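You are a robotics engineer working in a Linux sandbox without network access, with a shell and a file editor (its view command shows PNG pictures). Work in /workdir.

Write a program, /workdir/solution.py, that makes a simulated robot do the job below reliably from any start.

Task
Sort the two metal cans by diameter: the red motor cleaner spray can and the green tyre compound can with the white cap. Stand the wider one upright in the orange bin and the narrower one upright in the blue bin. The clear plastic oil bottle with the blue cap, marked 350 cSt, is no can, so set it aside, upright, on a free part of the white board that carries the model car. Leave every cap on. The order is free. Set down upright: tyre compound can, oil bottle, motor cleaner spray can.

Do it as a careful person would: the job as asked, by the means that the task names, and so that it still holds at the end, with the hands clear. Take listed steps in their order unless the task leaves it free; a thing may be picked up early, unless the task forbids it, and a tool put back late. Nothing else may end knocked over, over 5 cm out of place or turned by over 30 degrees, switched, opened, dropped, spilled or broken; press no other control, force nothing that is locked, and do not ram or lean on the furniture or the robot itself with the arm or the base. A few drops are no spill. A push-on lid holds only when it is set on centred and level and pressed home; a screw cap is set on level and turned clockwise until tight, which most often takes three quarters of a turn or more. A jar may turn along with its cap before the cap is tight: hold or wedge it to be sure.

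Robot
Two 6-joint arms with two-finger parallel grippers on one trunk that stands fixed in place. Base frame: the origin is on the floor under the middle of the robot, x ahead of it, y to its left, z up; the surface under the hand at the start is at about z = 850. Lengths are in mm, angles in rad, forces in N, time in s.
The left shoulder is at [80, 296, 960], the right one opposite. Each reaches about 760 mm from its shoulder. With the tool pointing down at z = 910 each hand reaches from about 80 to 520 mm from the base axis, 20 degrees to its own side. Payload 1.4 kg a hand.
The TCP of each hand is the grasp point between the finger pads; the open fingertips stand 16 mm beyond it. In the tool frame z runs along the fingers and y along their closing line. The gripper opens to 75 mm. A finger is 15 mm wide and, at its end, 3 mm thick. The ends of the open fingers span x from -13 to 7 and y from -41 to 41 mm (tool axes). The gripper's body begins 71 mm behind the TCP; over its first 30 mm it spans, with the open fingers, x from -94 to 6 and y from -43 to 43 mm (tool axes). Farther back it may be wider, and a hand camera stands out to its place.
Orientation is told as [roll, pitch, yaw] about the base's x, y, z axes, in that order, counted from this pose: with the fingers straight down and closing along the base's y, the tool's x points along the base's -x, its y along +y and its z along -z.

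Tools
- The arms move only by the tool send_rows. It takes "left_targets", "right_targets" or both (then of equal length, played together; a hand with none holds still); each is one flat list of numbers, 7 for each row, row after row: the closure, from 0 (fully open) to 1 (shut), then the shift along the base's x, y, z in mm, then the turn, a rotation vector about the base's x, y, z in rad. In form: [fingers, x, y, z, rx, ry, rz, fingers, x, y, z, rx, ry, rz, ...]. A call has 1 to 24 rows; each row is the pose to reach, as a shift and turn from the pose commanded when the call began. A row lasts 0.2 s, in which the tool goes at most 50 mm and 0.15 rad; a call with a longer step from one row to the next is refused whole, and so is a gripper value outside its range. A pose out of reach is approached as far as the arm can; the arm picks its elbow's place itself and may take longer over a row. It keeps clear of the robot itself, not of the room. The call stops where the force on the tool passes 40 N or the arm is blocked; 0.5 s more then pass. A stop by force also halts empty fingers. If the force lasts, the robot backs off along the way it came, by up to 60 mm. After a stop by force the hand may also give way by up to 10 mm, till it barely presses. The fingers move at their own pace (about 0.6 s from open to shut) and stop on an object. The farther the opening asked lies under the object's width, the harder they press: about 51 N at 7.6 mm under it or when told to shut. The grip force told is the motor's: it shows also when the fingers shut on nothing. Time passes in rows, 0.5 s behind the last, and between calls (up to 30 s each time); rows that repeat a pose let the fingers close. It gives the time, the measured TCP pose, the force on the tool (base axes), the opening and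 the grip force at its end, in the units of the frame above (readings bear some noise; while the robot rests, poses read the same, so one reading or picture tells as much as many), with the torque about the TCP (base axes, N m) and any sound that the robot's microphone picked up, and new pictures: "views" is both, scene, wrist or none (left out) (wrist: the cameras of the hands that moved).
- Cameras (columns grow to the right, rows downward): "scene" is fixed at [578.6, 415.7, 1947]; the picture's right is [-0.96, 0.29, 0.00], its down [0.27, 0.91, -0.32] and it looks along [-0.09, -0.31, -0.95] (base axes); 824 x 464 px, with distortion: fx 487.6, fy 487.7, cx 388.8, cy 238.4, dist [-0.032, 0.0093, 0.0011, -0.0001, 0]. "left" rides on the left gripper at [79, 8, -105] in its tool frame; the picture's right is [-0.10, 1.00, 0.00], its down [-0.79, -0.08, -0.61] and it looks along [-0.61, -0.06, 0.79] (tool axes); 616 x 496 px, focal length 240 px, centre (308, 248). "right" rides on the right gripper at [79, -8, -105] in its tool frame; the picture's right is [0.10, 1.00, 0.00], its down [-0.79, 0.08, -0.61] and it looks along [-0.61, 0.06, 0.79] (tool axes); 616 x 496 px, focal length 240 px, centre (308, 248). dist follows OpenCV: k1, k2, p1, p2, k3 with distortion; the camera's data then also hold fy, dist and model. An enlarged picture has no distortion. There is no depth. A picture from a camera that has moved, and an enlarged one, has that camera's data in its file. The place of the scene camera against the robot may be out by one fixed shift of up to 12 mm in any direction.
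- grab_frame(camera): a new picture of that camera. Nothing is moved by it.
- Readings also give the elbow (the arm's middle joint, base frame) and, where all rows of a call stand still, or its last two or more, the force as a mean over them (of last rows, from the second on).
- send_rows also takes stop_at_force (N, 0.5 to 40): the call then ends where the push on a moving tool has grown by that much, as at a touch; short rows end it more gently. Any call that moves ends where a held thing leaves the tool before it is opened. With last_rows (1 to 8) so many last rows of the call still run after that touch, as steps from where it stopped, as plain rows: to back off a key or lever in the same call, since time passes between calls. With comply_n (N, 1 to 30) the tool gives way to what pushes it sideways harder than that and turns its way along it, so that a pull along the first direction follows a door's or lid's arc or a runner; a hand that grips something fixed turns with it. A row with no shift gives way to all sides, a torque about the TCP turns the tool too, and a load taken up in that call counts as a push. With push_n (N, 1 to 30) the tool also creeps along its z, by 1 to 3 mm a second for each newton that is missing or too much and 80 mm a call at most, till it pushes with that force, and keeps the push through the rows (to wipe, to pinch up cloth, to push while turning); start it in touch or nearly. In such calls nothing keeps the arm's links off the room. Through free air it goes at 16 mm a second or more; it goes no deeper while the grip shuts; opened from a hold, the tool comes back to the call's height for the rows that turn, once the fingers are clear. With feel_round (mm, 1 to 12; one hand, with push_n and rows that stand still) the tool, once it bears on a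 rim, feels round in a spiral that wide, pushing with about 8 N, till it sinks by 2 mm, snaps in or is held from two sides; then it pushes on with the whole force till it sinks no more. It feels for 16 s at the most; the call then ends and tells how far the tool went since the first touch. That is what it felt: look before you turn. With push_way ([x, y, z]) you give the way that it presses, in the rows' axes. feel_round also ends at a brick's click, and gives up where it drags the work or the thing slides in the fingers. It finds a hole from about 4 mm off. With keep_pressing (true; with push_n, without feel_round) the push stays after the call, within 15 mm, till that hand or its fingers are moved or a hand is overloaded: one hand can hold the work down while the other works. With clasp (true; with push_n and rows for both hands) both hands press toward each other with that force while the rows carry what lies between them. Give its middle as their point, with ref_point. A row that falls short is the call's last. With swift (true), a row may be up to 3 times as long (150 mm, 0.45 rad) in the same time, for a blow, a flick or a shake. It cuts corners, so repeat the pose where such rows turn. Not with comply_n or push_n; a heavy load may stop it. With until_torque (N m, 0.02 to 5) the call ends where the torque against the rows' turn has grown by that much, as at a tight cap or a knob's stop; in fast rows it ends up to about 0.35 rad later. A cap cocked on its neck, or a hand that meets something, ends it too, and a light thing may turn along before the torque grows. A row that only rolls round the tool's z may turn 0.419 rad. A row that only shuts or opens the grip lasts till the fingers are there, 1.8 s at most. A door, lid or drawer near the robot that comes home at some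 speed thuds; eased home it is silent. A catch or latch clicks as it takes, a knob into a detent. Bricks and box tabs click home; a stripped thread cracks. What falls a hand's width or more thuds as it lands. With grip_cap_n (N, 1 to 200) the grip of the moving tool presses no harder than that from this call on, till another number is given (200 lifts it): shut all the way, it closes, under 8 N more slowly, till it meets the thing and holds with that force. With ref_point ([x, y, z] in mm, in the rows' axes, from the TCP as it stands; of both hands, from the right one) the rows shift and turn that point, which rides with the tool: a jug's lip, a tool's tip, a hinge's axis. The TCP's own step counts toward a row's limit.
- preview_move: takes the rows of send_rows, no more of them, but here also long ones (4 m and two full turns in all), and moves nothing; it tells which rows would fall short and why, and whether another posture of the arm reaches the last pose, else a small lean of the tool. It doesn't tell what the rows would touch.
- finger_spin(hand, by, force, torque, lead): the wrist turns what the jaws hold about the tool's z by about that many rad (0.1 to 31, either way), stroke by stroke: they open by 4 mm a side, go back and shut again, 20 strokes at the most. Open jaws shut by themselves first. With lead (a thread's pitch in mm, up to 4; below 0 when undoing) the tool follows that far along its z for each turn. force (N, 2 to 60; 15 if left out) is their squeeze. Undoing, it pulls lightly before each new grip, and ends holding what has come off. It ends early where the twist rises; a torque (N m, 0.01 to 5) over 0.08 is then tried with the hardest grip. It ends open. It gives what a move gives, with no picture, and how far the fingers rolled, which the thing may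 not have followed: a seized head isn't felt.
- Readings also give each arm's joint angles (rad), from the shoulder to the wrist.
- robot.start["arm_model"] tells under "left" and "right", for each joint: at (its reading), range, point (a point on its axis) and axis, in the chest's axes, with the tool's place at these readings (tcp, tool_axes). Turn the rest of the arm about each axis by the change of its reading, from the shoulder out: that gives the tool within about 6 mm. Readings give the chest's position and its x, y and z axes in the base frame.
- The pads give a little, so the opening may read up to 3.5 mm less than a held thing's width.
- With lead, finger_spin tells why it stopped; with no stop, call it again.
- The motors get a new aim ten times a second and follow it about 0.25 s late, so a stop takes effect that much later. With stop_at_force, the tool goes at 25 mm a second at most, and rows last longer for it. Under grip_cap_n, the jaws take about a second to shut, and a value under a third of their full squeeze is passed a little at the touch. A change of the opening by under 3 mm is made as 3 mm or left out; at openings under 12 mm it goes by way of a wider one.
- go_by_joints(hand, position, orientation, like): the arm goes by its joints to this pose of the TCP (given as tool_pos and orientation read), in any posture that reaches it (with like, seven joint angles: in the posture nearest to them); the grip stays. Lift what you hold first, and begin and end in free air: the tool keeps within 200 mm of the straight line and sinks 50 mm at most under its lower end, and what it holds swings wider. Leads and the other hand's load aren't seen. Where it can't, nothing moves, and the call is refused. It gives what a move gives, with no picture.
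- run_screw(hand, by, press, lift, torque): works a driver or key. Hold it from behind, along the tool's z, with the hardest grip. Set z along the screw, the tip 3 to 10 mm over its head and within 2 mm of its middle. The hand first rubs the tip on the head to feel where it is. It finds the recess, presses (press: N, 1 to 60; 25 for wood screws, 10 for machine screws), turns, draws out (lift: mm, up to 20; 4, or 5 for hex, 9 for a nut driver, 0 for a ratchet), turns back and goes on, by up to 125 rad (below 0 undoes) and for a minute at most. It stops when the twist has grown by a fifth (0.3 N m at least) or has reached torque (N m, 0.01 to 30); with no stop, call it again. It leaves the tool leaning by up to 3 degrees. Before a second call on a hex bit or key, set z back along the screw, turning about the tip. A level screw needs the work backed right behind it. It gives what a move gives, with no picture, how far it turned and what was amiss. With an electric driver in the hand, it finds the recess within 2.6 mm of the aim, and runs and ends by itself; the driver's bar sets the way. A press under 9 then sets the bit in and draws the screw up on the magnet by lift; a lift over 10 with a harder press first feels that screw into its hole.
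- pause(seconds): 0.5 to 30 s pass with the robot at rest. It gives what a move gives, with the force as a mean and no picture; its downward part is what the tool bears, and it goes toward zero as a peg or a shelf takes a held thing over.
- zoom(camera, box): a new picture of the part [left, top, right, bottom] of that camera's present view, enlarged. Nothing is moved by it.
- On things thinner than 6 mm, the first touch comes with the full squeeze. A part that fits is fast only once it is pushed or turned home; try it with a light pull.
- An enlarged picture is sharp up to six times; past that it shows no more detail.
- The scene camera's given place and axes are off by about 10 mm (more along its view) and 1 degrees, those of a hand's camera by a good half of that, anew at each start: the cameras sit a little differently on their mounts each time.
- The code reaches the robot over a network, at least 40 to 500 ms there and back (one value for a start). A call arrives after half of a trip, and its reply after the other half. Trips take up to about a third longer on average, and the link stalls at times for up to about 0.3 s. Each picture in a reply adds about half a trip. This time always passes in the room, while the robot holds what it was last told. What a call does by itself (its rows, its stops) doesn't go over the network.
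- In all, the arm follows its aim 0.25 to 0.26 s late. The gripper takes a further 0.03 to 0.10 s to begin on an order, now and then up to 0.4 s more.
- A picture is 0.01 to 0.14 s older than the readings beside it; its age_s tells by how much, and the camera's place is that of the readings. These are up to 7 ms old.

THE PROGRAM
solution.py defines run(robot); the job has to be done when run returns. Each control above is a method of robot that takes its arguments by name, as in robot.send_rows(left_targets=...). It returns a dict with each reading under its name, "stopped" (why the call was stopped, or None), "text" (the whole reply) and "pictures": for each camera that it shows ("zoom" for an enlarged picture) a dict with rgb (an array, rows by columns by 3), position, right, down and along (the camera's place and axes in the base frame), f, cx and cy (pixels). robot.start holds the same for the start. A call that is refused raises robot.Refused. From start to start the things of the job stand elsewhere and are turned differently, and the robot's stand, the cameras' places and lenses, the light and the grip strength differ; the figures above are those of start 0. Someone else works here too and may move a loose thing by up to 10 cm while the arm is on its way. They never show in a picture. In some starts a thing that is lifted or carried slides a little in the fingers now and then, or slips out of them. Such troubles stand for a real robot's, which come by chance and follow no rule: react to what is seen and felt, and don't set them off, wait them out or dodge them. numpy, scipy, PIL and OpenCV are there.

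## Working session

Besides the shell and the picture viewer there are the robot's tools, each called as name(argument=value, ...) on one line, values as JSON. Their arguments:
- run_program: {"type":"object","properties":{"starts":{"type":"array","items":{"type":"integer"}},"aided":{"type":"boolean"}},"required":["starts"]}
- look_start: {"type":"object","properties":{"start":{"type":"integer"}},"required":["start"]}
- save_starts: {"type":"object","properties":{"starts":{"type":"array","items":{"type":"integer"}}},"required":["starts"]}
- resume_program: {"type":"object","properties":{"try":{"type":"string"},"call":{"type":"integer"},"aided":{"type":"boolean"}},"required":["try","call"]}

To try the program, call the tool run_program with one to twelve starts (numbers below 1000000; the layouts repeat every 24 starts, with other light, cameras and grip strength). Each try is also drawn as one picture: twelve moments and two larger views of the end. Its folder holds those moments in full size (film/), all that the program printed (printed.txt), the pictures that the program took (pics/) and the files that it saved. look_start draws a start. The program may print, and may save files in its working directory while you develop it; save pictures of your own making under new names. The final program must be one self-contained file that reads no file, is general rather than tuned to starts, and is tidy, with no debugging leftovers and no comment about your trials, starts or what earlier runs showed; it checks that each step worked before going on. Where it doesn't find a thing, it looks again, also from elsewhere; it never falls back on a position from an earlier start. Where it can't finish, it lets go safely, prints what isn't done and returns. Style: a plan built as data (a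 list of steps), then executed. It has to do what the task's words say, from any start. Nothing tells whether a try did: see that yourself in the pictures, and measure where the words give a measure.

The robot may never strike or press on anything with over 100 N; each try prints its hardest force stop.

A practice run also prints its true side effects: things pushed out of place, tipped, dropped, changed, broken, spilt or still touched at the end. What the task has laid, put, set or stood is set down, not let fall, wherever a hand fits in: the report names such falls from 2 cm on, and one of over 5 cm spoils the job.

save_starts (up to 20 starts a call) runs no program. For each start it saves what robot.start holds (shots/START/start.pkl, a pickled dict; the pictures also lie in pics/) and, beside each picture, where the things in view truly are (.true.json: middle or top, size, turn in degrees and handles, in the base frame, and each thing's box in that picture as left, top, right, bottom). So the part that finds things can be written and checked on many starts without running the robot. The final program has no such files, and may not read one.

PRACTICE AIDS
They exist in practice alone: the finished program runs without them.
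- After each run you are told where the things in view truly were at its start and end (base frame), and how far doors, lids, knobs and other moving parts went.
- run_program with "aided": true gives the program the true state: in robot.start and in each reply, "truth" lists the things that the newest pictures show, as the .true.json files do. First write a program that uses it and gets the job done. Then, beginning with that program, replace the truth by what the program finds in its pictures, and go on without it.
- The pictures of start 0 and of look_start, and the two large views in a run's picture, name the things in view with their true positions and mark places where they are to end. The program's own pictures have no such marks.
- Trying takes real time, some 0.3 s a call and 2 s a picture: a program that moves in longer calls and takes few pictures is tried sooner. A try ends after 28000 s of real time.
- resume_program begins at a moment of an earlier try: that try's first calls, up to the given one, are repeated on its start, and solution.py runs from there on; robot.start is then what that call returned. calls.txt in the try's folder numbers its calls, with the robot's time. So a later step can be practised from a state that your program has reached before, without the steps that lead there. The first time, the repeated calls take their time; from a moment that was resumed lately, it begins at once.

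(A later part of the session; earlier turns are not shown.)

View /workdir/v/m0.png

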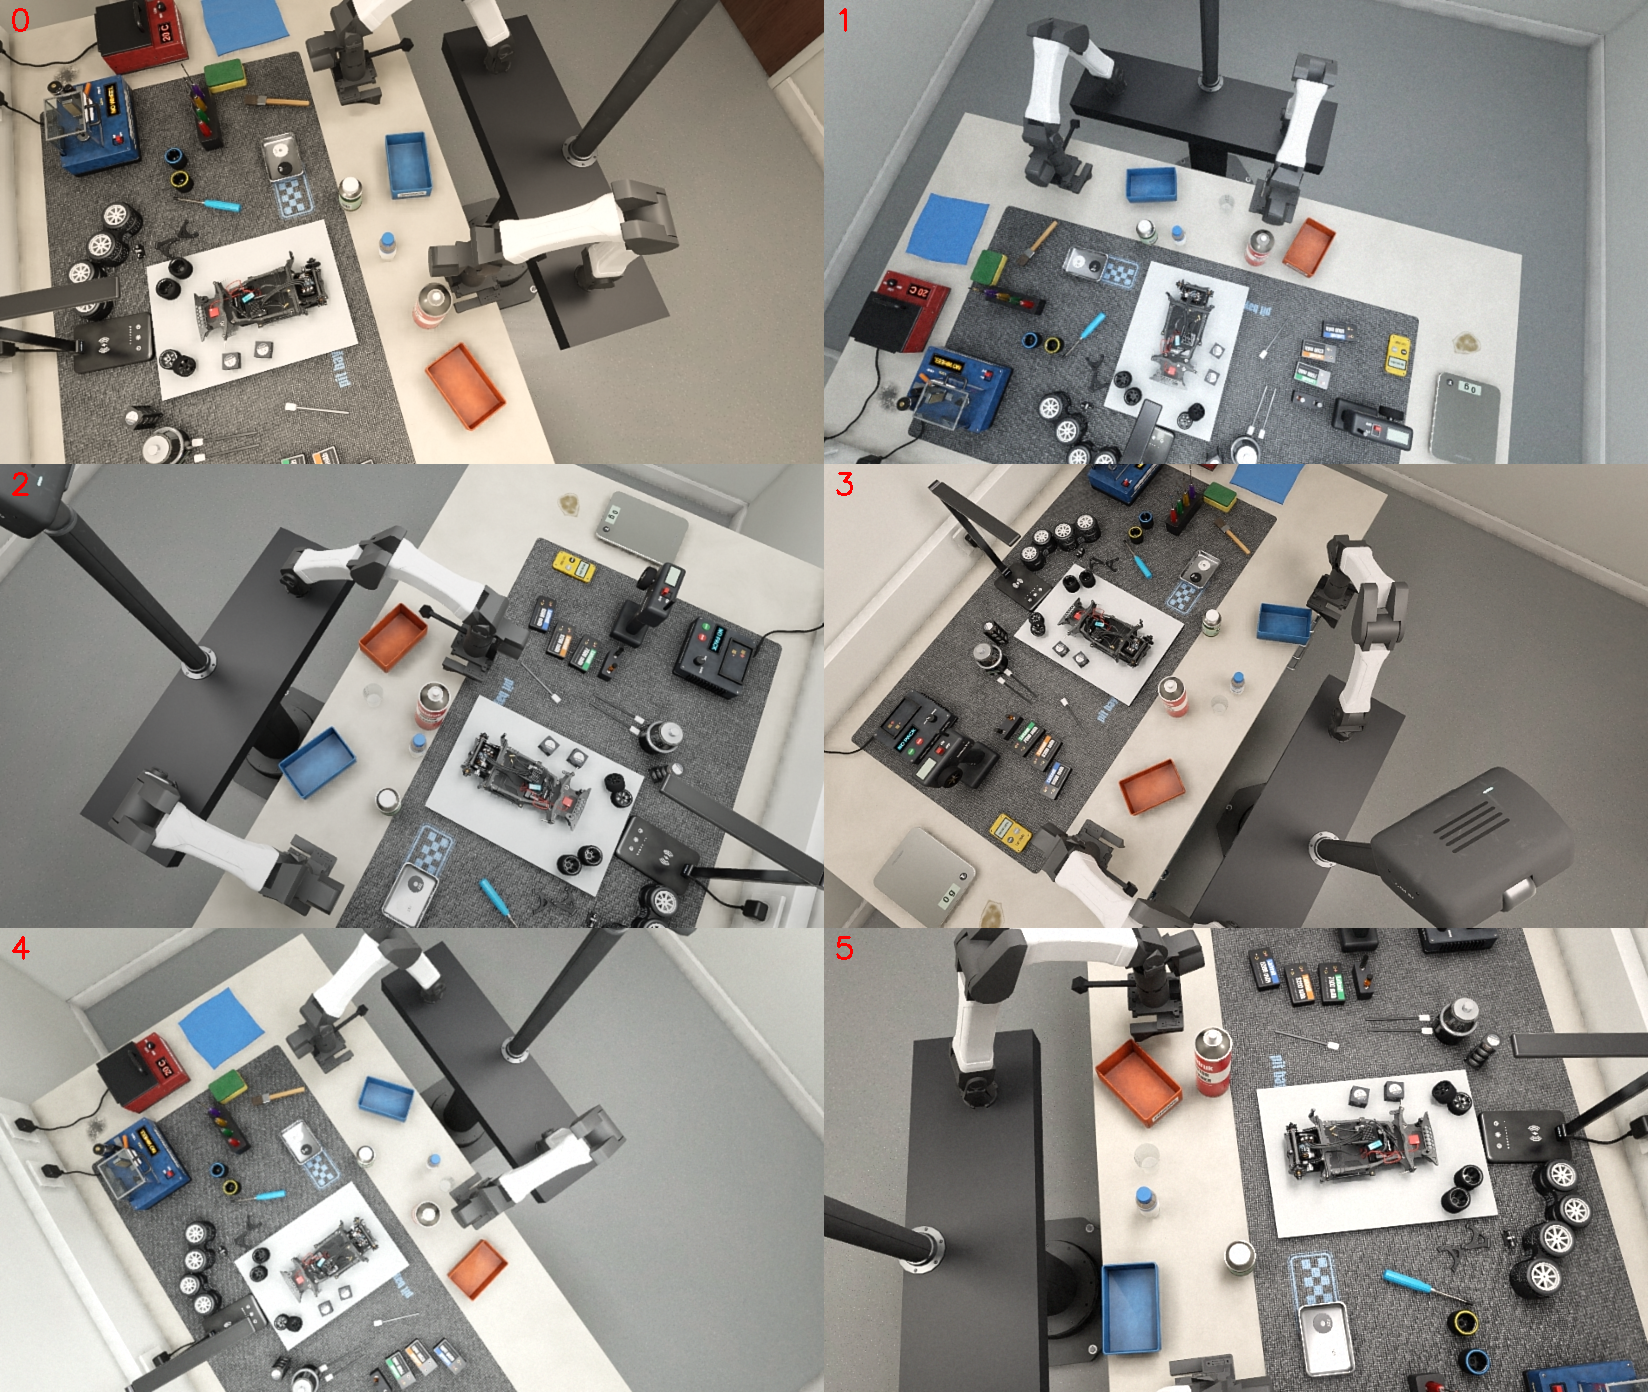

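View /workdir/v/m1.png

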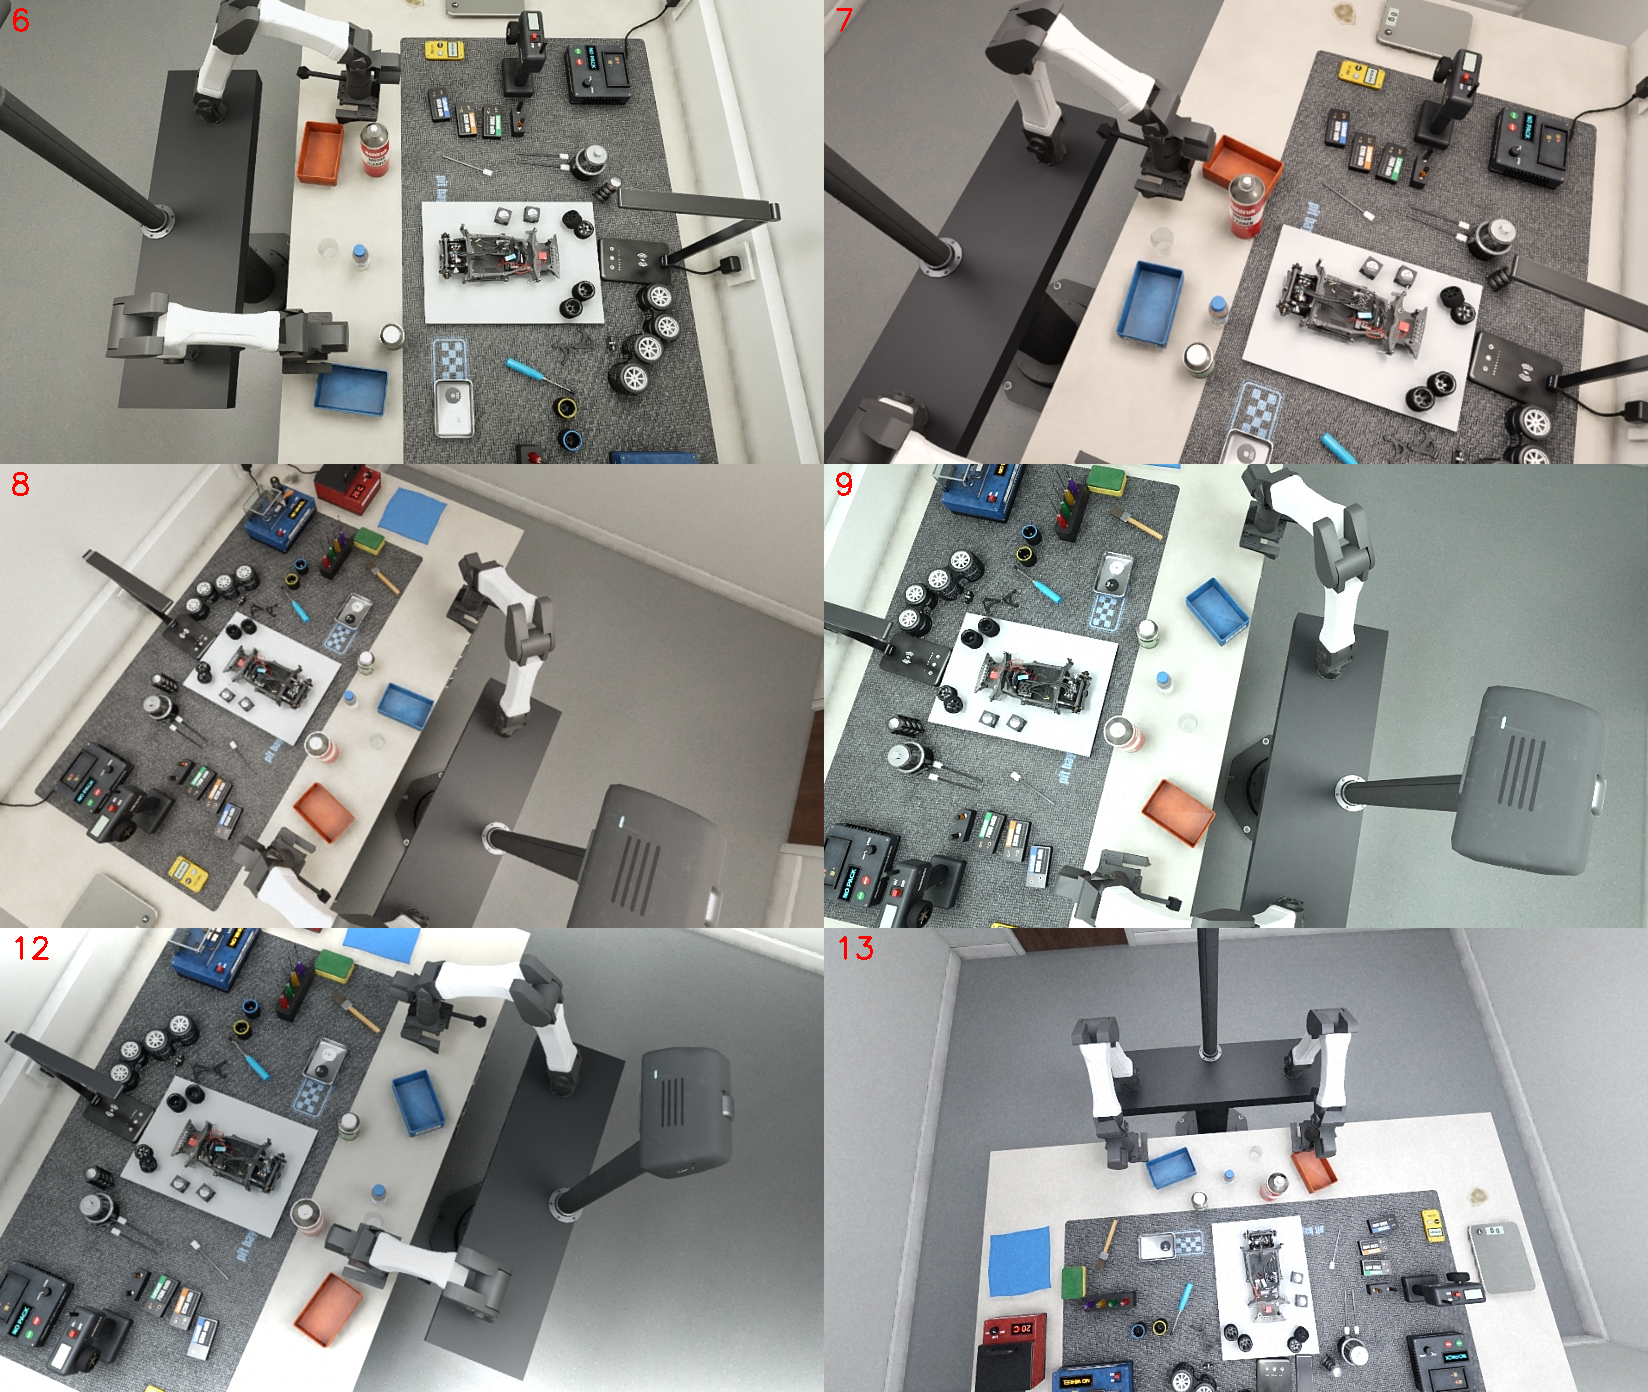

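View /workdir/v/m2.png

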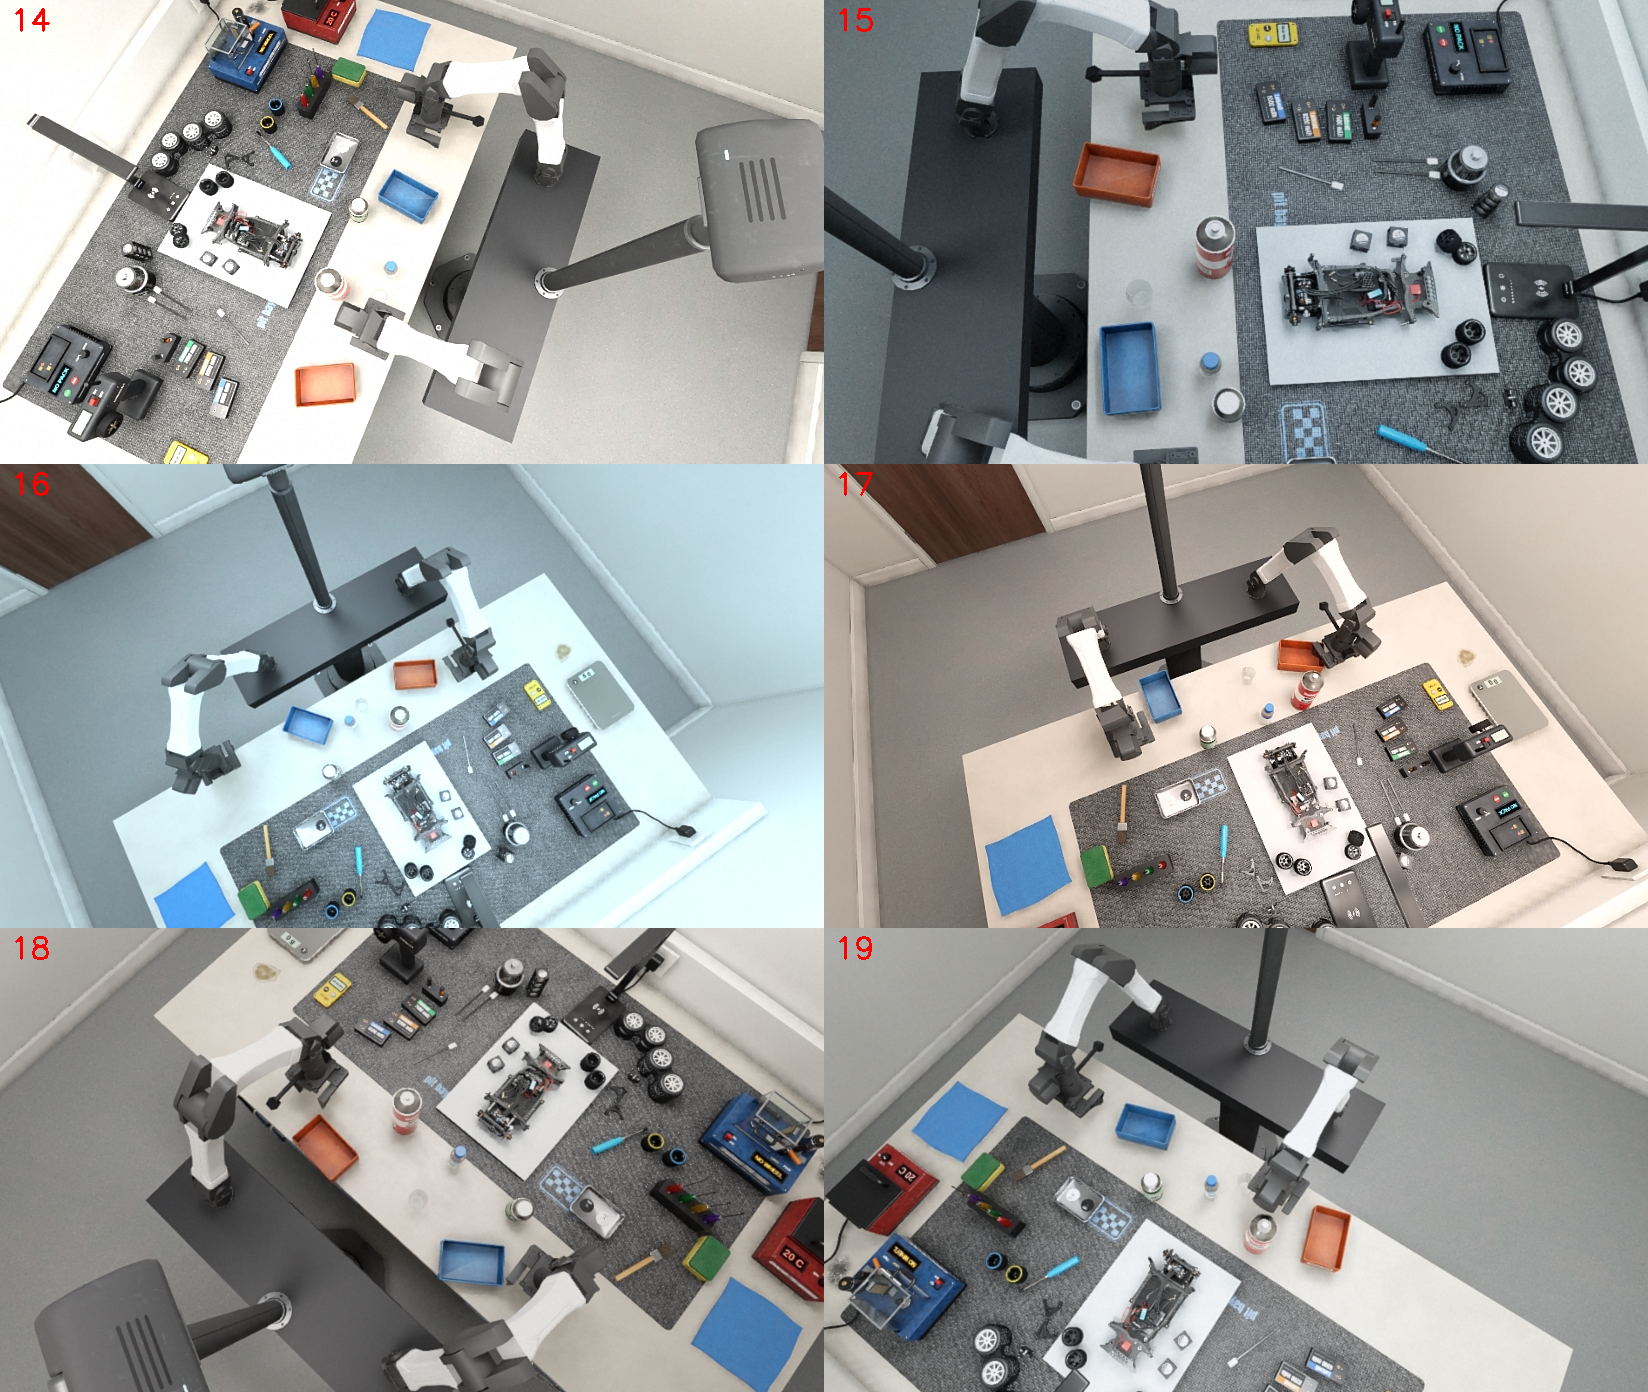

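```bash
cd /workdir; cat > base.py <<'E'
import numpy as np, cv2, pickle
from scipy.spatial.transform import Rotation as Rot
DOWN=np.diag([-1.,1.,-1.])
def pose(r,h):
    return np.array(r[h+'_tool_pos'],float), Rot.from_euler('xyz',r[h+'_orientation']).as_matrix()@DOWN
def orient(yaw,pitch,roll=0):
    return Rot.from_euler('z',yaw).as_matrix()@Rot.from_euler('y',-pitch).as_matrix()@DOWN@Rot.from_euler('z',roll).as_matrix()
def project(c,P):
    P=np.atleast_2d(P)-c['position']
    z=P@c['along']; x=P@c['right']/z; y=P@c['down']/z
    if 'dist' in c:
        k1,k2,p1,p2,k3=c['dist']; r=x*x+y*y; s=1+k1*r+k2*r*r+k3*r**3
        x,y=x*s+2*p1*x*y+p2*(r+2*x*x), y*s+p1*(r+2*y*y)+2*p2*x*y
    return np.stack([c['f']*x+c['cx'],c.get('fy',c['f'])*y+c['cy']],-1)
class Bot:
    def __init__(s,robot):
        s.robot=robot; s.r=robot.start; s.grip={'left':0,'right':0}; s.log=[]
    def keep(s,r,tag=''):
        s.r=r; s.log.append((tag,r)); return r
    def move(s,goals,step=35,views='none',**kw):
        d={}
        for h,(p,R) in goals.items():
            p0,R0=pose(s.r,h); d[h]=(np.array(p)-p0, Rot.from_matrix((R0 if R is None else R)@R0.T).as_rotvec())
        n=int(max(1,*[np.ceil(max(np.linalg.norm(a)/step,np.linalg.norm(b)/0.12)) for a,b in d.values()]))
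        n=min(n,24)
        rows={h+'_targets':[float(v) for i in range(1,n+1) for v in (s.grip[h],*(a*i/n),*(b*i/n))] for h,(a,b) in d.items()}
        r=s.keep(s.robot.send_rows(**rows,views=views,**kw),'move')
        for h,(p,R) in goals.items():
            p1,R1=pose(r,h)
            print(h,'goal',np.round(p),'err',np.round(p1-p,1),'rot',np.round(np.degrees(Rot.from_matrix(R1@(R1 if R is None else R).T).as_rotvec()),1),'F',r[h+'_force'],'t',r['time'],r['stopped'])
        return r
E
cat base.py > solution.py; cat >> solution.py <<'E'
def run(robot):
    b=Bot(robot)
    T={t['name']+str(i) if t['name']=='parts bin' else t['name']:t for i,t in enumerate(robot.start['truth'])} if isinstance(robot.start['truth'],list) else robot.start['truth']
    print(T)
    g={h:(pose(b.r,h)[0]+[-15,0,200],None) for h in('left','right')}
    r=b.move(g); print(r['text'])
    g={'left':([200,520,1100],orient(1.0,0.5)),'right':([200,-520,1100],orient(-1.0,0.5))}
    b.move(g); b.move(g); b.move(g)
    r=robot.grab_frame(camera='scene'); print(r['text']); print(r.keys())
    c=r['pictures']['scene']
    for P in ([527,-30,897],[482,118,905],[436,276,939],[380,170,880]):
        u,v=project(c,np.array(P,float))[0]
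        r=robot.zoom(camera='scene',box=[int(u-45),int(v-45),int(u+45),int(v+45)])
        print({k:(v.shape if k=='rgb' else v) for k,v in r['pictures']['zoom'].items()})
    print(r['text'])
    g={'left':([380,280,1100],orient(0,0.7)),'right':([350,-130,1100],orient(1.2,0.8))}
    b.move(g); b.move(g); r=b.move(g,views='both')
    g={'left':([330,290,1020],orient(0,0.7)),'right':([400,-100,980],orient(0.5,0.6))}
    b.move(g); b.move(g); r=b.move(g,views='both')
    print(r['text'])
    print(robot.preview_move(left_targets=[0,400,0,0,0,0,0])['text'])
E
```

```text
(no output)
```

run_program(starts=[0], aided=true)

```text
start 0: the program ran to its end; ended at 17 s after 16 calls; force stops 0; side effects: none; picture: runs/003_start0/film.png
truly, at the start (base frame, mm): tyre compound can middle [527.0, -30.0, 897.0], turned -90.0 degrees; parts bin middle [376.0, -71.0, 875.0], turned 170.0 degrees; damper oil bottle middle [482.0, 118.0, 905.0], turned -22.0 degrees; set-up board middle [808.0, 150.0, 860.0], turned -90.0 degrees; motor cleaner can middle [436.0, 276.0, 939.0], turned 75.0 degrees; parts bin middle [412.0, 442.0, 875.0], turned 19.0 degrees; spray button middle [436.0, 276.0, 1037.0], slid to -0.0 (shut 0.0, open 3.0); oil bottle cap middle [482.0, 118.0, 955.0], turned -22.0 degrees; dusting brush middle [638.0, -344.0, 858.0], turned -20.0 degrees; spur gear middle [660.0, -204.0, 859.0], turned -90.0 degrees; parts tray middle [660.0, -180.0, 863.0], turned -90.0 degrees; dauber cap middle [526.0, -30.0, 907.0], turned -90.0 degrees; spur gear middle [660.0, -154.0, 859.0], turned -90.0 degrees; rear axle middle [649.0, 142.0, 904.0], turned to 0.0 degrees (shut 0.0, open 360.0); wheel hub middle [649.0, 104.0, 904.0],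 turned to 0.0 degrees (shut 0.0, open 360.0); sponge middle [750.0, -450.0, 869.0]
truly, at the end (base frame, mm): tyre compound can middle [527.0, -30.0, 897.0], turned -90.0 degrees; parts bin middle [376.0, -71.0, 875.0], turned 170.0 degrees; damper oil bottle middle [482.0, 118.0, 905.0], turned -22.0 degrees; set-up board middle [808.0, 150.0, 860.0], turned -90.0 degrees; motor cleaner can middle [436.0, 276.0, 939.0], turned 75.0 degrees; parts bin middle [412.0, 442.0, 875.0], turned 19.0 degrees; spray button middle [436.0, 276.0, 1037.0], slid to -0.0 (shut 0.0, open 3.0); dauber cap middle [526.0, -30.0, 907.0], turned -90.0 degrees; measuring cup middle [380.0, 170.0, 879.0], turned -90.0 degrees; oil bottle cap middle [482.0, 118.0, 955.0], turned -22.0 degrees; spur gear middle [660.0, -154.0, 859.0], turned -90.0 degrees; parts tray middle [660.0, -180.0, 863.0], turned -90.0 degrees; spur gear middle [660.0, -204.0, 859.0], turned -90.0 degrees; wheel hub middle [649.0, 104.0, 904.0], turned to 0.0 degrees (shut 0.0, open 360.0); pinion gear middle [671.0, 117.0, 907.0], turned to -0.0 degrees (shut 0.0, open 360.0); rear axle middle [649.0, 142.0, 904.0], turned to 0.0 degrees (shut 0.0, open 360.0)
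truly, parts that move: spray button slides from 0 (shut) to 3 (open) mm: -0 at the start, -0 to -0 on the way, -0 at the end; rear axle turns from 0 (shut) to 360 (open) degrees: 0 at the start, 0 to 0 on the way, 0 at the end; wheel hub turns from 0 (shut) to 360 (open) degrees: 0 at the start, 0 to 0 on the way, 0 at the end; pinion gear turns from 0 (shut) to 360 (open) degrees: -0 at the start, -0 to -0 on the way, -0 at the end
([ 0.2737,  0.9054, -0.3245]), 'along': array([-0.0939, -0.3106, -0.9459]), 'f': 2489.3, 'cx': 145.1, 'cy': 73.6, 'age_s': 0.087, 'rgb': (460, 824, 3)}
5.11 times; it has an f, cx and cy of its own
left goal [ 380  280 1100] err [-1.8 -0.5 -3.6] rot [-0.1  1.   0.2] F [-3.1, 1.9, -4.4] t 11.3 None
right goal [ 350 -130 1100] err [ 1.2 -1.  -1.8] rot [-0.2  0.2 -0.1] F [-4.5, -1.2, -4.4] t 11.3 None
left goal [ 380  280 1100] err [ 0.4 -0.2 -1.7] rot [-0.1  0.4 -0.1] F [-2.2, -0.2, -3.1] t 12.1 None
right goal [ 350 -130 1100] err [ 0.7 -0.2 -1. ] rot [-0.   0.2  0.1] F [0.8, -0.4, -1.0] t 12.1 None
left goal [ 380  280 1100] err [ 0.9 -0.1 -0.5] rot [ 0.1  0.1 -0.3] F [-1.2, 1.1, -2.8] t 12.9 None
right goal [ 350 -130 1100] err [ 0.3  0.3 -0.9] rot [-0.   0.2  0.2] F [1.5, 0.1, -0.2] t 12.9 None
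left goal [ 330  290 1020] err [1.7 0.1 5.3] rot [ 0.  -1.   0.1] F [2.5, -0.6, 2.9] t 15.2 None
right goal [ 400 -100  980] err [-2.8 -1.3  4.2] rot [ 0.2 -0.3  0.7] F [-2.9, -2.5, -0.9] t 15.2 None
left goal [ 330  290 1020] err [ 0.5 -0.1  1.9] rot [ 0.1 -0.6  0.1] F [0.2, -1.0, 1.7] t 16.0 None
right goal [ 400 -100  980] err [-1.6  0.5 -0.1] rot [-0.3 -0.1  0.1] F [-3.3, -3.5, -1.2] t 16.0 None
left goal [ 330  290 1020] err [-0.1 -0.1 -0.6] rot [ 0.1 -0.2  0.1] F [-0.7, -0.2, -0.5] t 16.8 None
right goal [ 400 -100  980] err [ 0.1  0.5 -0.2] rot [-0.2 -0.1 -0.1] F [-1.9, -1.0, -0.4] t 16.8 None
time: 16.8
left_tool_pos: [329.9, 289.9, 1019.4]
left_orientation: [0.002, -0.703, 0.0]
left_force: [-0.7, -0.2, -0.5]
left_wrist_torque: [-0.03, -0.03, 0.07]
left_finger_gap: 75.1
left_gripper_force: 0.1
left_joint angles: [0.052, -0.476, 0.0, 2.142, 0.775, 1.607, 0.04]
left_elbow: [-41.1, 305.1, 1194.9]
right_tool_pos: [400.1, -99.5, 979.8]
right_orientation: [-0.004, -0.6, 0.501]
right_force: [-1.9, -1.0, -0.4]
right_wrist_torque: [-0.07, 0.01, 0.03]
right_finger_gap: 75.1
right_gripper_force: 0.0
right_joint angles: [0.539, 0.091, 0.0, 1.801, 0.649, 1.597, 0.031]
right_elbow: [98.1, -277.1, 1223.1]
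left joints allow a turn about the tool's z of: [2.269, -2.094]
right joints allow a turn about the tool's z of: [2.094, -2.094]
chest position: [-0.0, 0.1, 960.1]
chest axes: [[1.0, 0.0, 0.0], [0.0, 1.0, 0.0], [0.0, 0.0, 1.0]]
left hand would fall short: row 1 (row 1: the arm can't take that pose from this posture; short by 89.0 mm and 0.0 rad; no clear posture reaches the last pose from here; it does with the tool turned by [0.0, -0.524, 0.0] rad about the base axes)
```

```bash
cd /workdir; ls runs/003_start0 runs/003_start0/pics; cat runs/003_start0/calls.txt | cut -c1-200; sed -n 2,3p runs/003_start0/printed.txt; grep -E "goal" runs/003_start0/printed.txt | head -8; cat > mont.py <<'E'
import sys,cv2,numpy as np
def mont(files,out,cols=2,w=824):
    ims=[]
    for f in files:
        im=cv2.imread(f) if isinstance(f,str) else f
        im=cv2.resize(im,(w,int(im.shape[0]*w/im.shape[1])),interpolation=cv2.INTER_AREA)
        if isinstance(f,str): cv2.putText(im,f.split('/')[-1][:-4],(5,18),0,0.6,(0,0,255),1)
        ims.append(im)
    rows=[]
    for i in range(0,len(ims),cols):
        r=ims[i:i+cols]; h=max(x.shape[0] for x in r)
        r=[np.pad(x,((0,h-x.shape[0]),(0,0),(0,0))) for x in r]+[np.zeros((h,w,3),np.uint8)]*(cols-len(r))
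        rows.append(np.hstack(r))
    cv2.imwrite(out,np.vstack(rows))
if __name__=='__main__': mont(sys.argv[4:],sys.argv[1],int(sys.argv[2]),int(sys.argv[3]))
E
python3 mont.py v/a.png 2 700 runs/003_start0/pics/*zoom*.png;  python3 mont.py v/b.png 2 700 $(ls runs/003_start0/pics/*.png | tail -6)
```

```text
runs/003_start0:
calls.txt
film
film.png
pics
printed.txt
solution.py

runs/003_start0/pics:
000_left.json
000_left.png
000_right.json
000_right.png
000_scene.json
000_scene.png
006_scene.json
006_scene.png
007_zoom.json
007_zoom.png
008_zoom.json
008_zoom.png
009_zoom.json
009_zoom.png
010_zoom.json
010_zoom.png
014_left.json
014_left.png
014_right.json
014_right.png
014_scene.json
014_scene.png
017_left.json
017_left.png
017_right.json
017_right.png
017_scene.json
017_scene.png
1 1.7 s send_rows
2 4.4 s send_rows
3 5.2 s send_rows
4 6.0 s send_rows
5 6.1 s grab_frame
6 6.3 s zoom
7 6.5 s zoom
8 6.7 s zoom
9 6.8 s zoom
10 11.3 s send_rows
11 12.1 s send_rows
12 12.9 s send_rows
13 15.2 s send_rows
14 16.0 s send_rows
15 16.8 s send_rows
16 17.1 s preview_move
left goal [ 284.  245. 1085.] err [  3.5   0.  -53. ] rot [0. 0. 0.] F [-0.6, 1.2, -2.4] t 1.7 None
right goal [ 383. -298. 1084.] err [  3.6  -0.1 -73.3] rot [0. 0. 0.] F [-0.4, 0.8, -0.9] t 1.7 None
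left goal [ 284.  245. 1085.] err [  3.5   0.  -53. ] rot [0. 0. 0.] F [-0.6, 1.2, -2.4] t 1.7 None
right goal [ 383. -298. 1084.] err [  3.6  -0.1 -73.3] rot [0. 0. 0.] F [-0.4, 0.8, -0.9] t 1.7 None
left goal [ 200  520 1100] err [-2.5 -1.3  4.4] rot [0.1 0.1 0.1] F [-1.0, 2.4, 1.2] t 4.4 None
right goal [ 200 -520 1100] err [-0.3  0.2  0. ] rot [ 0.4  0.7 -0.4] F [1.7, -1.0, -0.6] t 4.4 None
left goal [ 200  520 1100] err [0.1 1.4 3.1] rot [ 0.5 -0.5  0.1] F [0.1, 1.1, 1.5] t 5.2 None
right goal [ 200 -520 1100] err [ 1.3 -1.1  4.8] rot [-0.8 -0.6 -0.1] F [1.3, -0.8, 2.2] t 5.2 None
left goal [ 200  520 1100] err [ 0.6 -0.4 -0.1] rot [-0.1 -0.2  0. ] F [0.9, 1.6, 2.7] t 6.0 None
right goal [ 200 -520 1100] err [-0.4  0.2  0.8] rot [-0.3 -0.2  0. ] F [1.3, -0.9, 3.4] t 6.0 None
```

View /workdir/v/a.png

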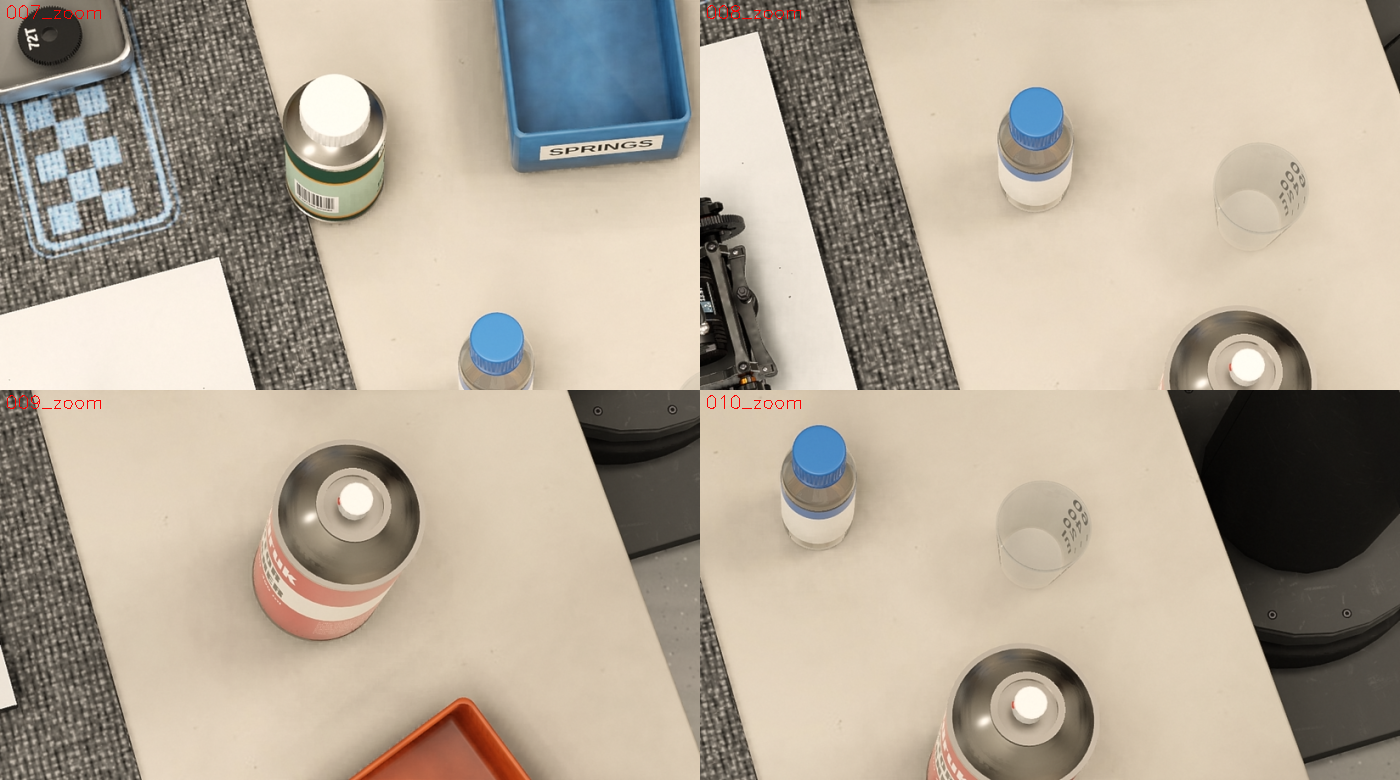

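View /workdir/v/b.png

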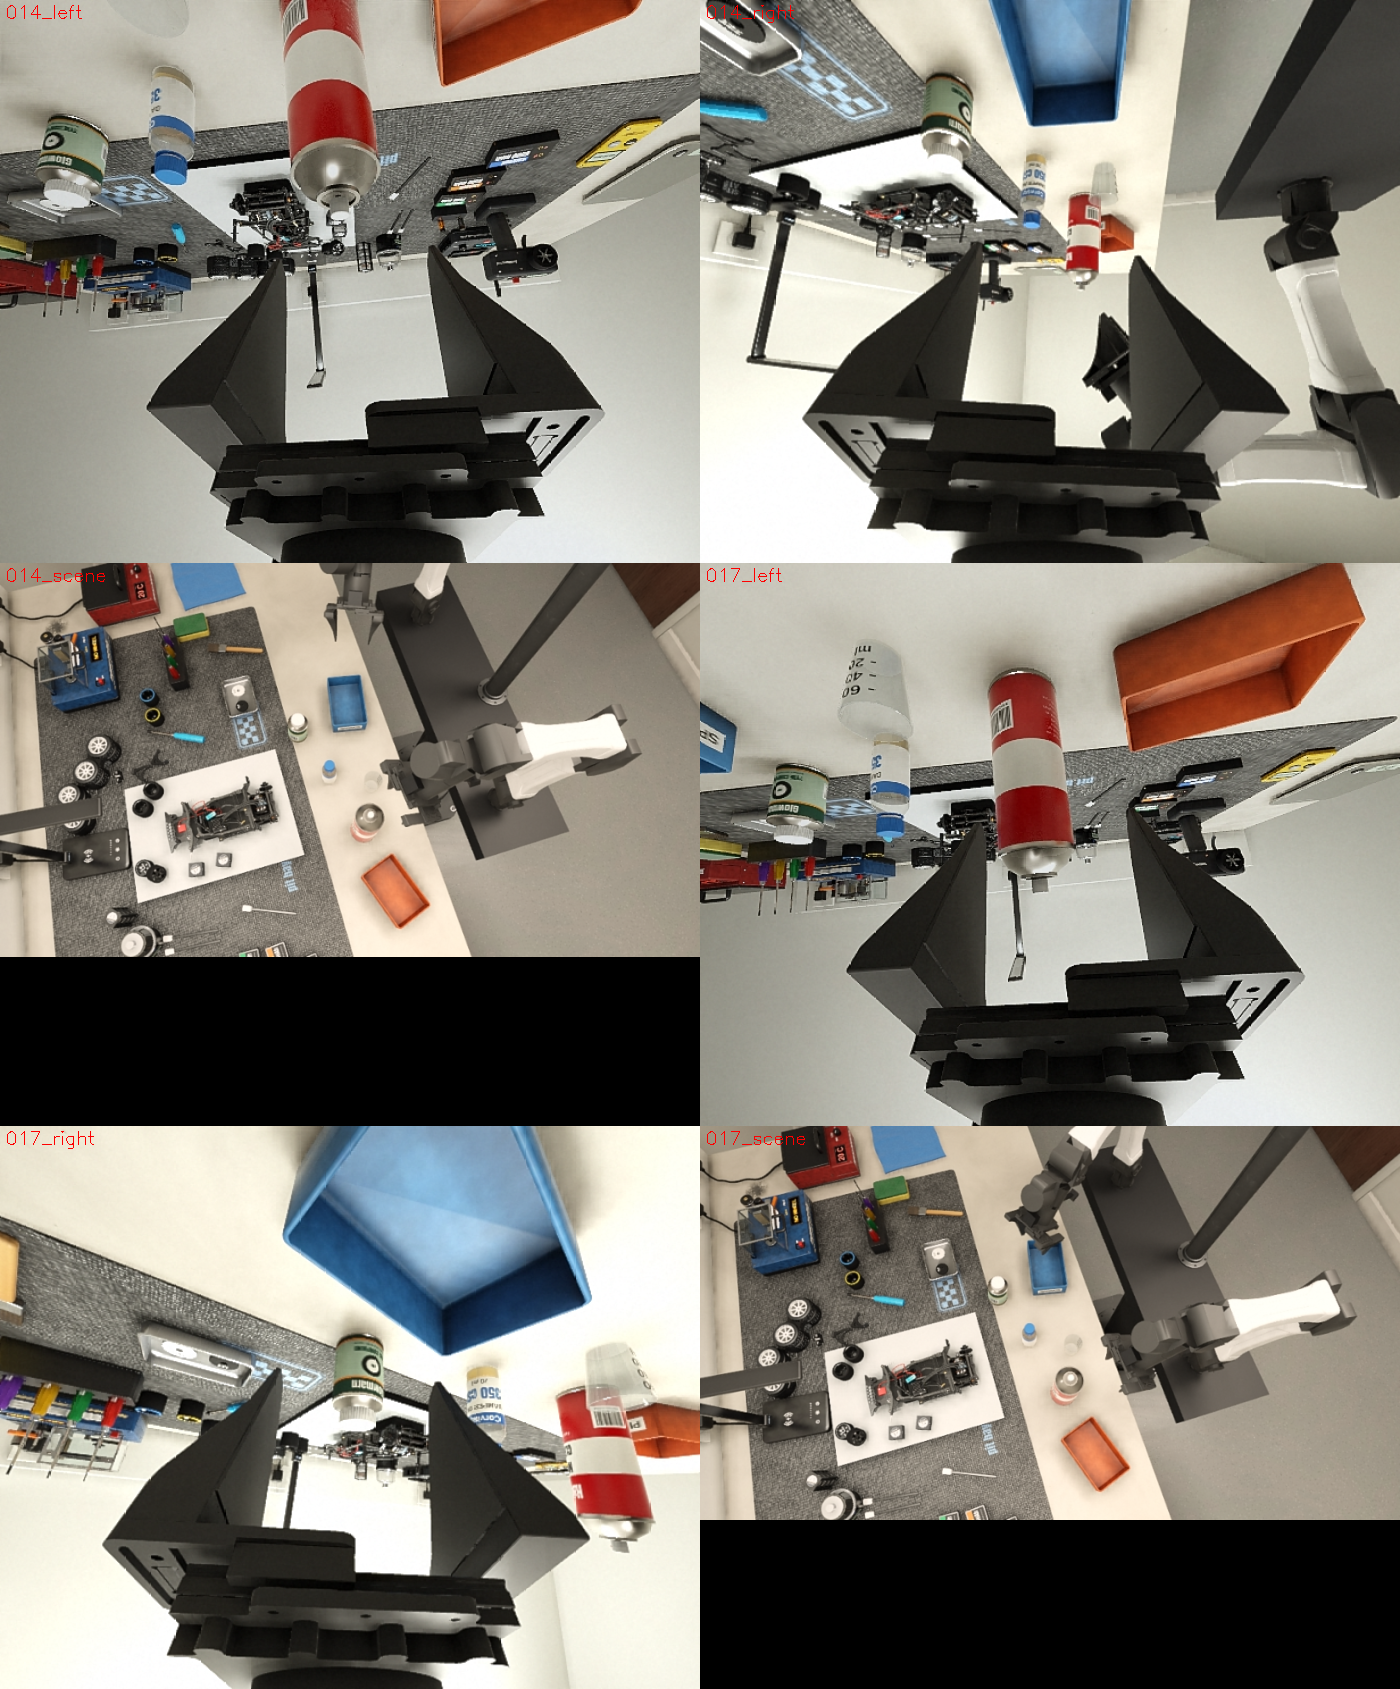

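```bash
cd /workdir; cat base.py > solution.py; cat >> solution.py <<'E'
def run(robot):
    b=Bot(robot)
    g={h:(pose(b.r,h)[0]+[-15,0,110],None) for h in('left','right')}
    r=b.move(g)
    g={'left':([200,520,1100],orient(1.0,0.5)),'right':([400,-300,1100],orient(0,0.7))}
    b.move(g); b.move(g)
    c=robot.start['pictures']['scene']
    def z(P,w=70):
        u,v=project(c,np.array(P,float))[0]
        b.keep(robot.zoom(camera='scene',box=[int(u-w*1.77),int(v-w),int(u+w*1.77),int(v+w)]),'z')
    for roll in (0,1.57):
        g={'right':([520,-60,1180],orient(0.5,1.57,roll))}
        b.move(g); b.move(g); b.move(g)
        z([430,-110,1180],90)
    g={'left':([430,300,1180],orient(-0.9,0.9)),'right':([500,-20,1150],orient(0.0,0.8))}
    b.move(g); b.move(g); b.move(g,views='wrist')
    g={'left':([330,290,1100],orient(0,0.7)),'right':([400,-100,1000],orient(0.5,0.6))}
    b.move(g); b.move(g)
    g={'left':([340,280,990],orient(0,0.7)),'right':([450,-70,950],orient(0.5,0.6))}
    b.move(g); b.move(g); r=b.move(g,views='wrist')
    b.keep(robot.zoom(camera='left',box=[160,0,460,330]),'z')
    b.keep(robot.zoom(camera='right',box=[200,100,420,320]),'z')
    g={'left':([340,280,1100],orient(0,0.7)),'right':([400,-100,1060],orient(0.5,0.6))}
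    b.move(g)
    g={'left':([200,450,1100],orient(0.6,0.7)),'right':([420,60,1050],orient(0.78,0.7))}
    b.move(g)
    g={'right':([425,58,960],orient(0.78,0.7))}
    b.move(g); r=b.move(g,views='wrist')
    b.keep(robot.zoom(camera='right',box=[200,100,420,320]),'z')
    pickle.dump(b.log,open('log.pkl','wb'))
E
```

```text
(no output)
```

run_program(starts=[0], aided=true)

```text
start 0: the program crashed; ended at 9 s after 7 calls; force stops 0; side effects: none; picture: runs/004_start0/film.png
truly, at the start (base frame, mm): tyre compound can middle [527.0, -30.0, 897.0], turned -90.0 degrees; parts bin middle [376.0, -71.0, 875.0], turned 170.0 degrees; damper oil bottle middle [482.0, 118.0, 905.0], turned -22.0 degrees; set-up board middle [808.0, 150.0, 860.0], turned -90.0 degrees; motor cleaner can middle [436.0, 276.0, 939.0], turned 75.0 degrees; parts bin middle [412.0, 442.0, 875.0], turned 19.0 degrees; spray button middle [436.0, 276.0, 1037.0], slid to -0.0 (shut 0.0, open 3.0); oil bottle cap middle [482.0, 118.0, 955.0], turned -22.0 degrees; dusting brush middle [638.0, -344.0, 858.0], turned -20.0 degrees; spur gear middle [660.0, -204.0, 859.0], turned -90.0 degrees; parts tray middle [660.0, -180.0, 863.0], turned -90.0 degrees; dauber cap middle [526.0, -30.0, 907.0], turned -90.0 degrees; spur gear middle [660.0, -154.0, 859.0], turned -90.0 degrees; rear axle middle [649.0, 142.0, 904.0], turned to 0.0 degrees (shut 0.0, open 360.0); wheel hub middle [649.0, 104.0, 904.0], turned to 0.0 degrees (shut 0.0, open 360.0); sponge middle [750.0, -450.0, 869.0]
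truly, at the end (base frame, mm): tyre compound can middle [527.0, -30.0, 897.0], turned -90.0 degrees; parts bin middle [376.0, -71.0, 875.0], turned 170.0 degrees; damper oil bottle middle [482.0, 118.0, 905.0], turned -22.0 degrees; set-up board middle [808.0, 150.0, 860.0], turned -90.0 degrees; motor cleaner can middle [436.0, 276.0, 939.0], turned 75.0 degrees; parts bin middle [412.0, 442.0, 875.0], turned 19.0 degrees; dauber cap middle [526.0, -30.0, 907.0], turned -90.0 degrees; oil bottle cap middle [482.0, 118.0, 955.0], turned -22.0 degrees; wheel hub middle [649.0, 104.0, 904.0], turned to 0.0 degrees (shut 0.0, open 360.0); pinion gear middle [671.0, 117.0, 907.0], turned to -0.0 degrees (shut 0.0, open 360.0); spray button middle [436.0, 276.0, 1037.0], slid to -0.0 (shut 0.0, open 3.0); spur gear middle [660.0, -154.0, 859.0], turned -90.0 degrees; rear axle middle [649.0, 142.0, 904.0], turned to 0.0 degrees (shut 0.0, open 360.0); parts tray middle [660.0, -180.0, 863.0], turned -90.0 degrees; spur gear middle [660.0, -204.0, 859.0], turned -90.0 degrees; measuring cup middle [380.0, 170.0, 879.0], turned -90.0 degrees
truly, parts that move: spray button slides from 0 (shut) to 3 (open) mm: -0 at the start, -0 to -0 on the way, -0 at the end; rear axle turns from 0 (shut) to 360 (open) degrees: 0 at the start, 0 to 0 on the way, 0 at the end; wheel hub turns from 0 (shut) to 360 (open) degrees: 0 at the start, 0 to 0 on the way, 0 at the end; pinion gear turns from 0 (shut) to 360 (open) degrees: -0 at the start, -0 to -0 on the way, -0 at the end
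left goal [284. 245. 995.] err [-0.2  0.3 -6.3] rot [0. 0. 0.] F [-1.3, 2.1, -2.6] t 1.5 None
right goal [ 383. -298.  994.] err [-1.5  0.4 -5.9] rot [0. 0. 0.] F [-0.5, 0.4, -1.7] t 1.5 None
left goal [ 200  520 1100] err [-2.7 -2.6  4. ] rot [ 0.1 -0.2  0.1] F [-1.1, -2.2, -4.5] t 4.1 None
right goal [ 400 -300 1100] err [2.2 1.  4.5] rot [ 0.1 -0.6  0.3] F [4.5, -0.9, 5.0] t 4.1 None
left goal [ 200  520 1100] err [0.9 1.3 3.2] rot [ 0.2 -0.3  0.1] F [-1.8, -1.2, -3.5] t 4.9 None
right goal [ 400 -300 1100] err [-0.8 -0.8 -0.3] rot [ 0.1 -0.  -0. ] F [3.0, 1.0, 2.8] t 4.9 None
right goal [ 520  -60 1180] err [-1.5 -3.5 -2.9] rot [ 0.   0.6 -0.6] F [-1.8, -1.5, 0.4] t 7.3 None
right goal [ 520  -60 1180] err [-0.3  1.6  1.5] rot [ 0.4 -0.1  0.1] F [-5.5, -3.8, -3.7] t 8.1 None
right goal [ 520  -60 1180] err [0.5 1.3 3.2] rot [ 0.3 -0.6  0. ] F [-1.2, -0.9, 0.0] t 8.9 None
Traceback (most recent call last):
  File "solution.py", line 44, in run
    b.move(g); b.move(g); b.move(g)
    ~~~~~~^^^
  File "solution.py", line 23, in move
    p0,R0=pose(s.r,h); d[h]=(np.array(p)-p0, Rot.from_matrix((R0 if R is None else R)@R0.T).as_rotvec())
          ~~~~^^^^^^^
  File "solution.py", line 5, in pose
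    return np.array(r[h+'_tool_pos'],float), Rot.from_euler('xyz',r[h+'_orientation']).as_matrix()@DOWN
                    ~^^^^^^^^^^^^^^^
KeyError: 'right_tool_pos'
```

```bash
cd /workdir; sed -i "s/s.r=r; s.log.append/s.r=r if 'left_tool_pos' in r else s.r; s.log.append/" base.py solution.py
```

```text
(no output)
```

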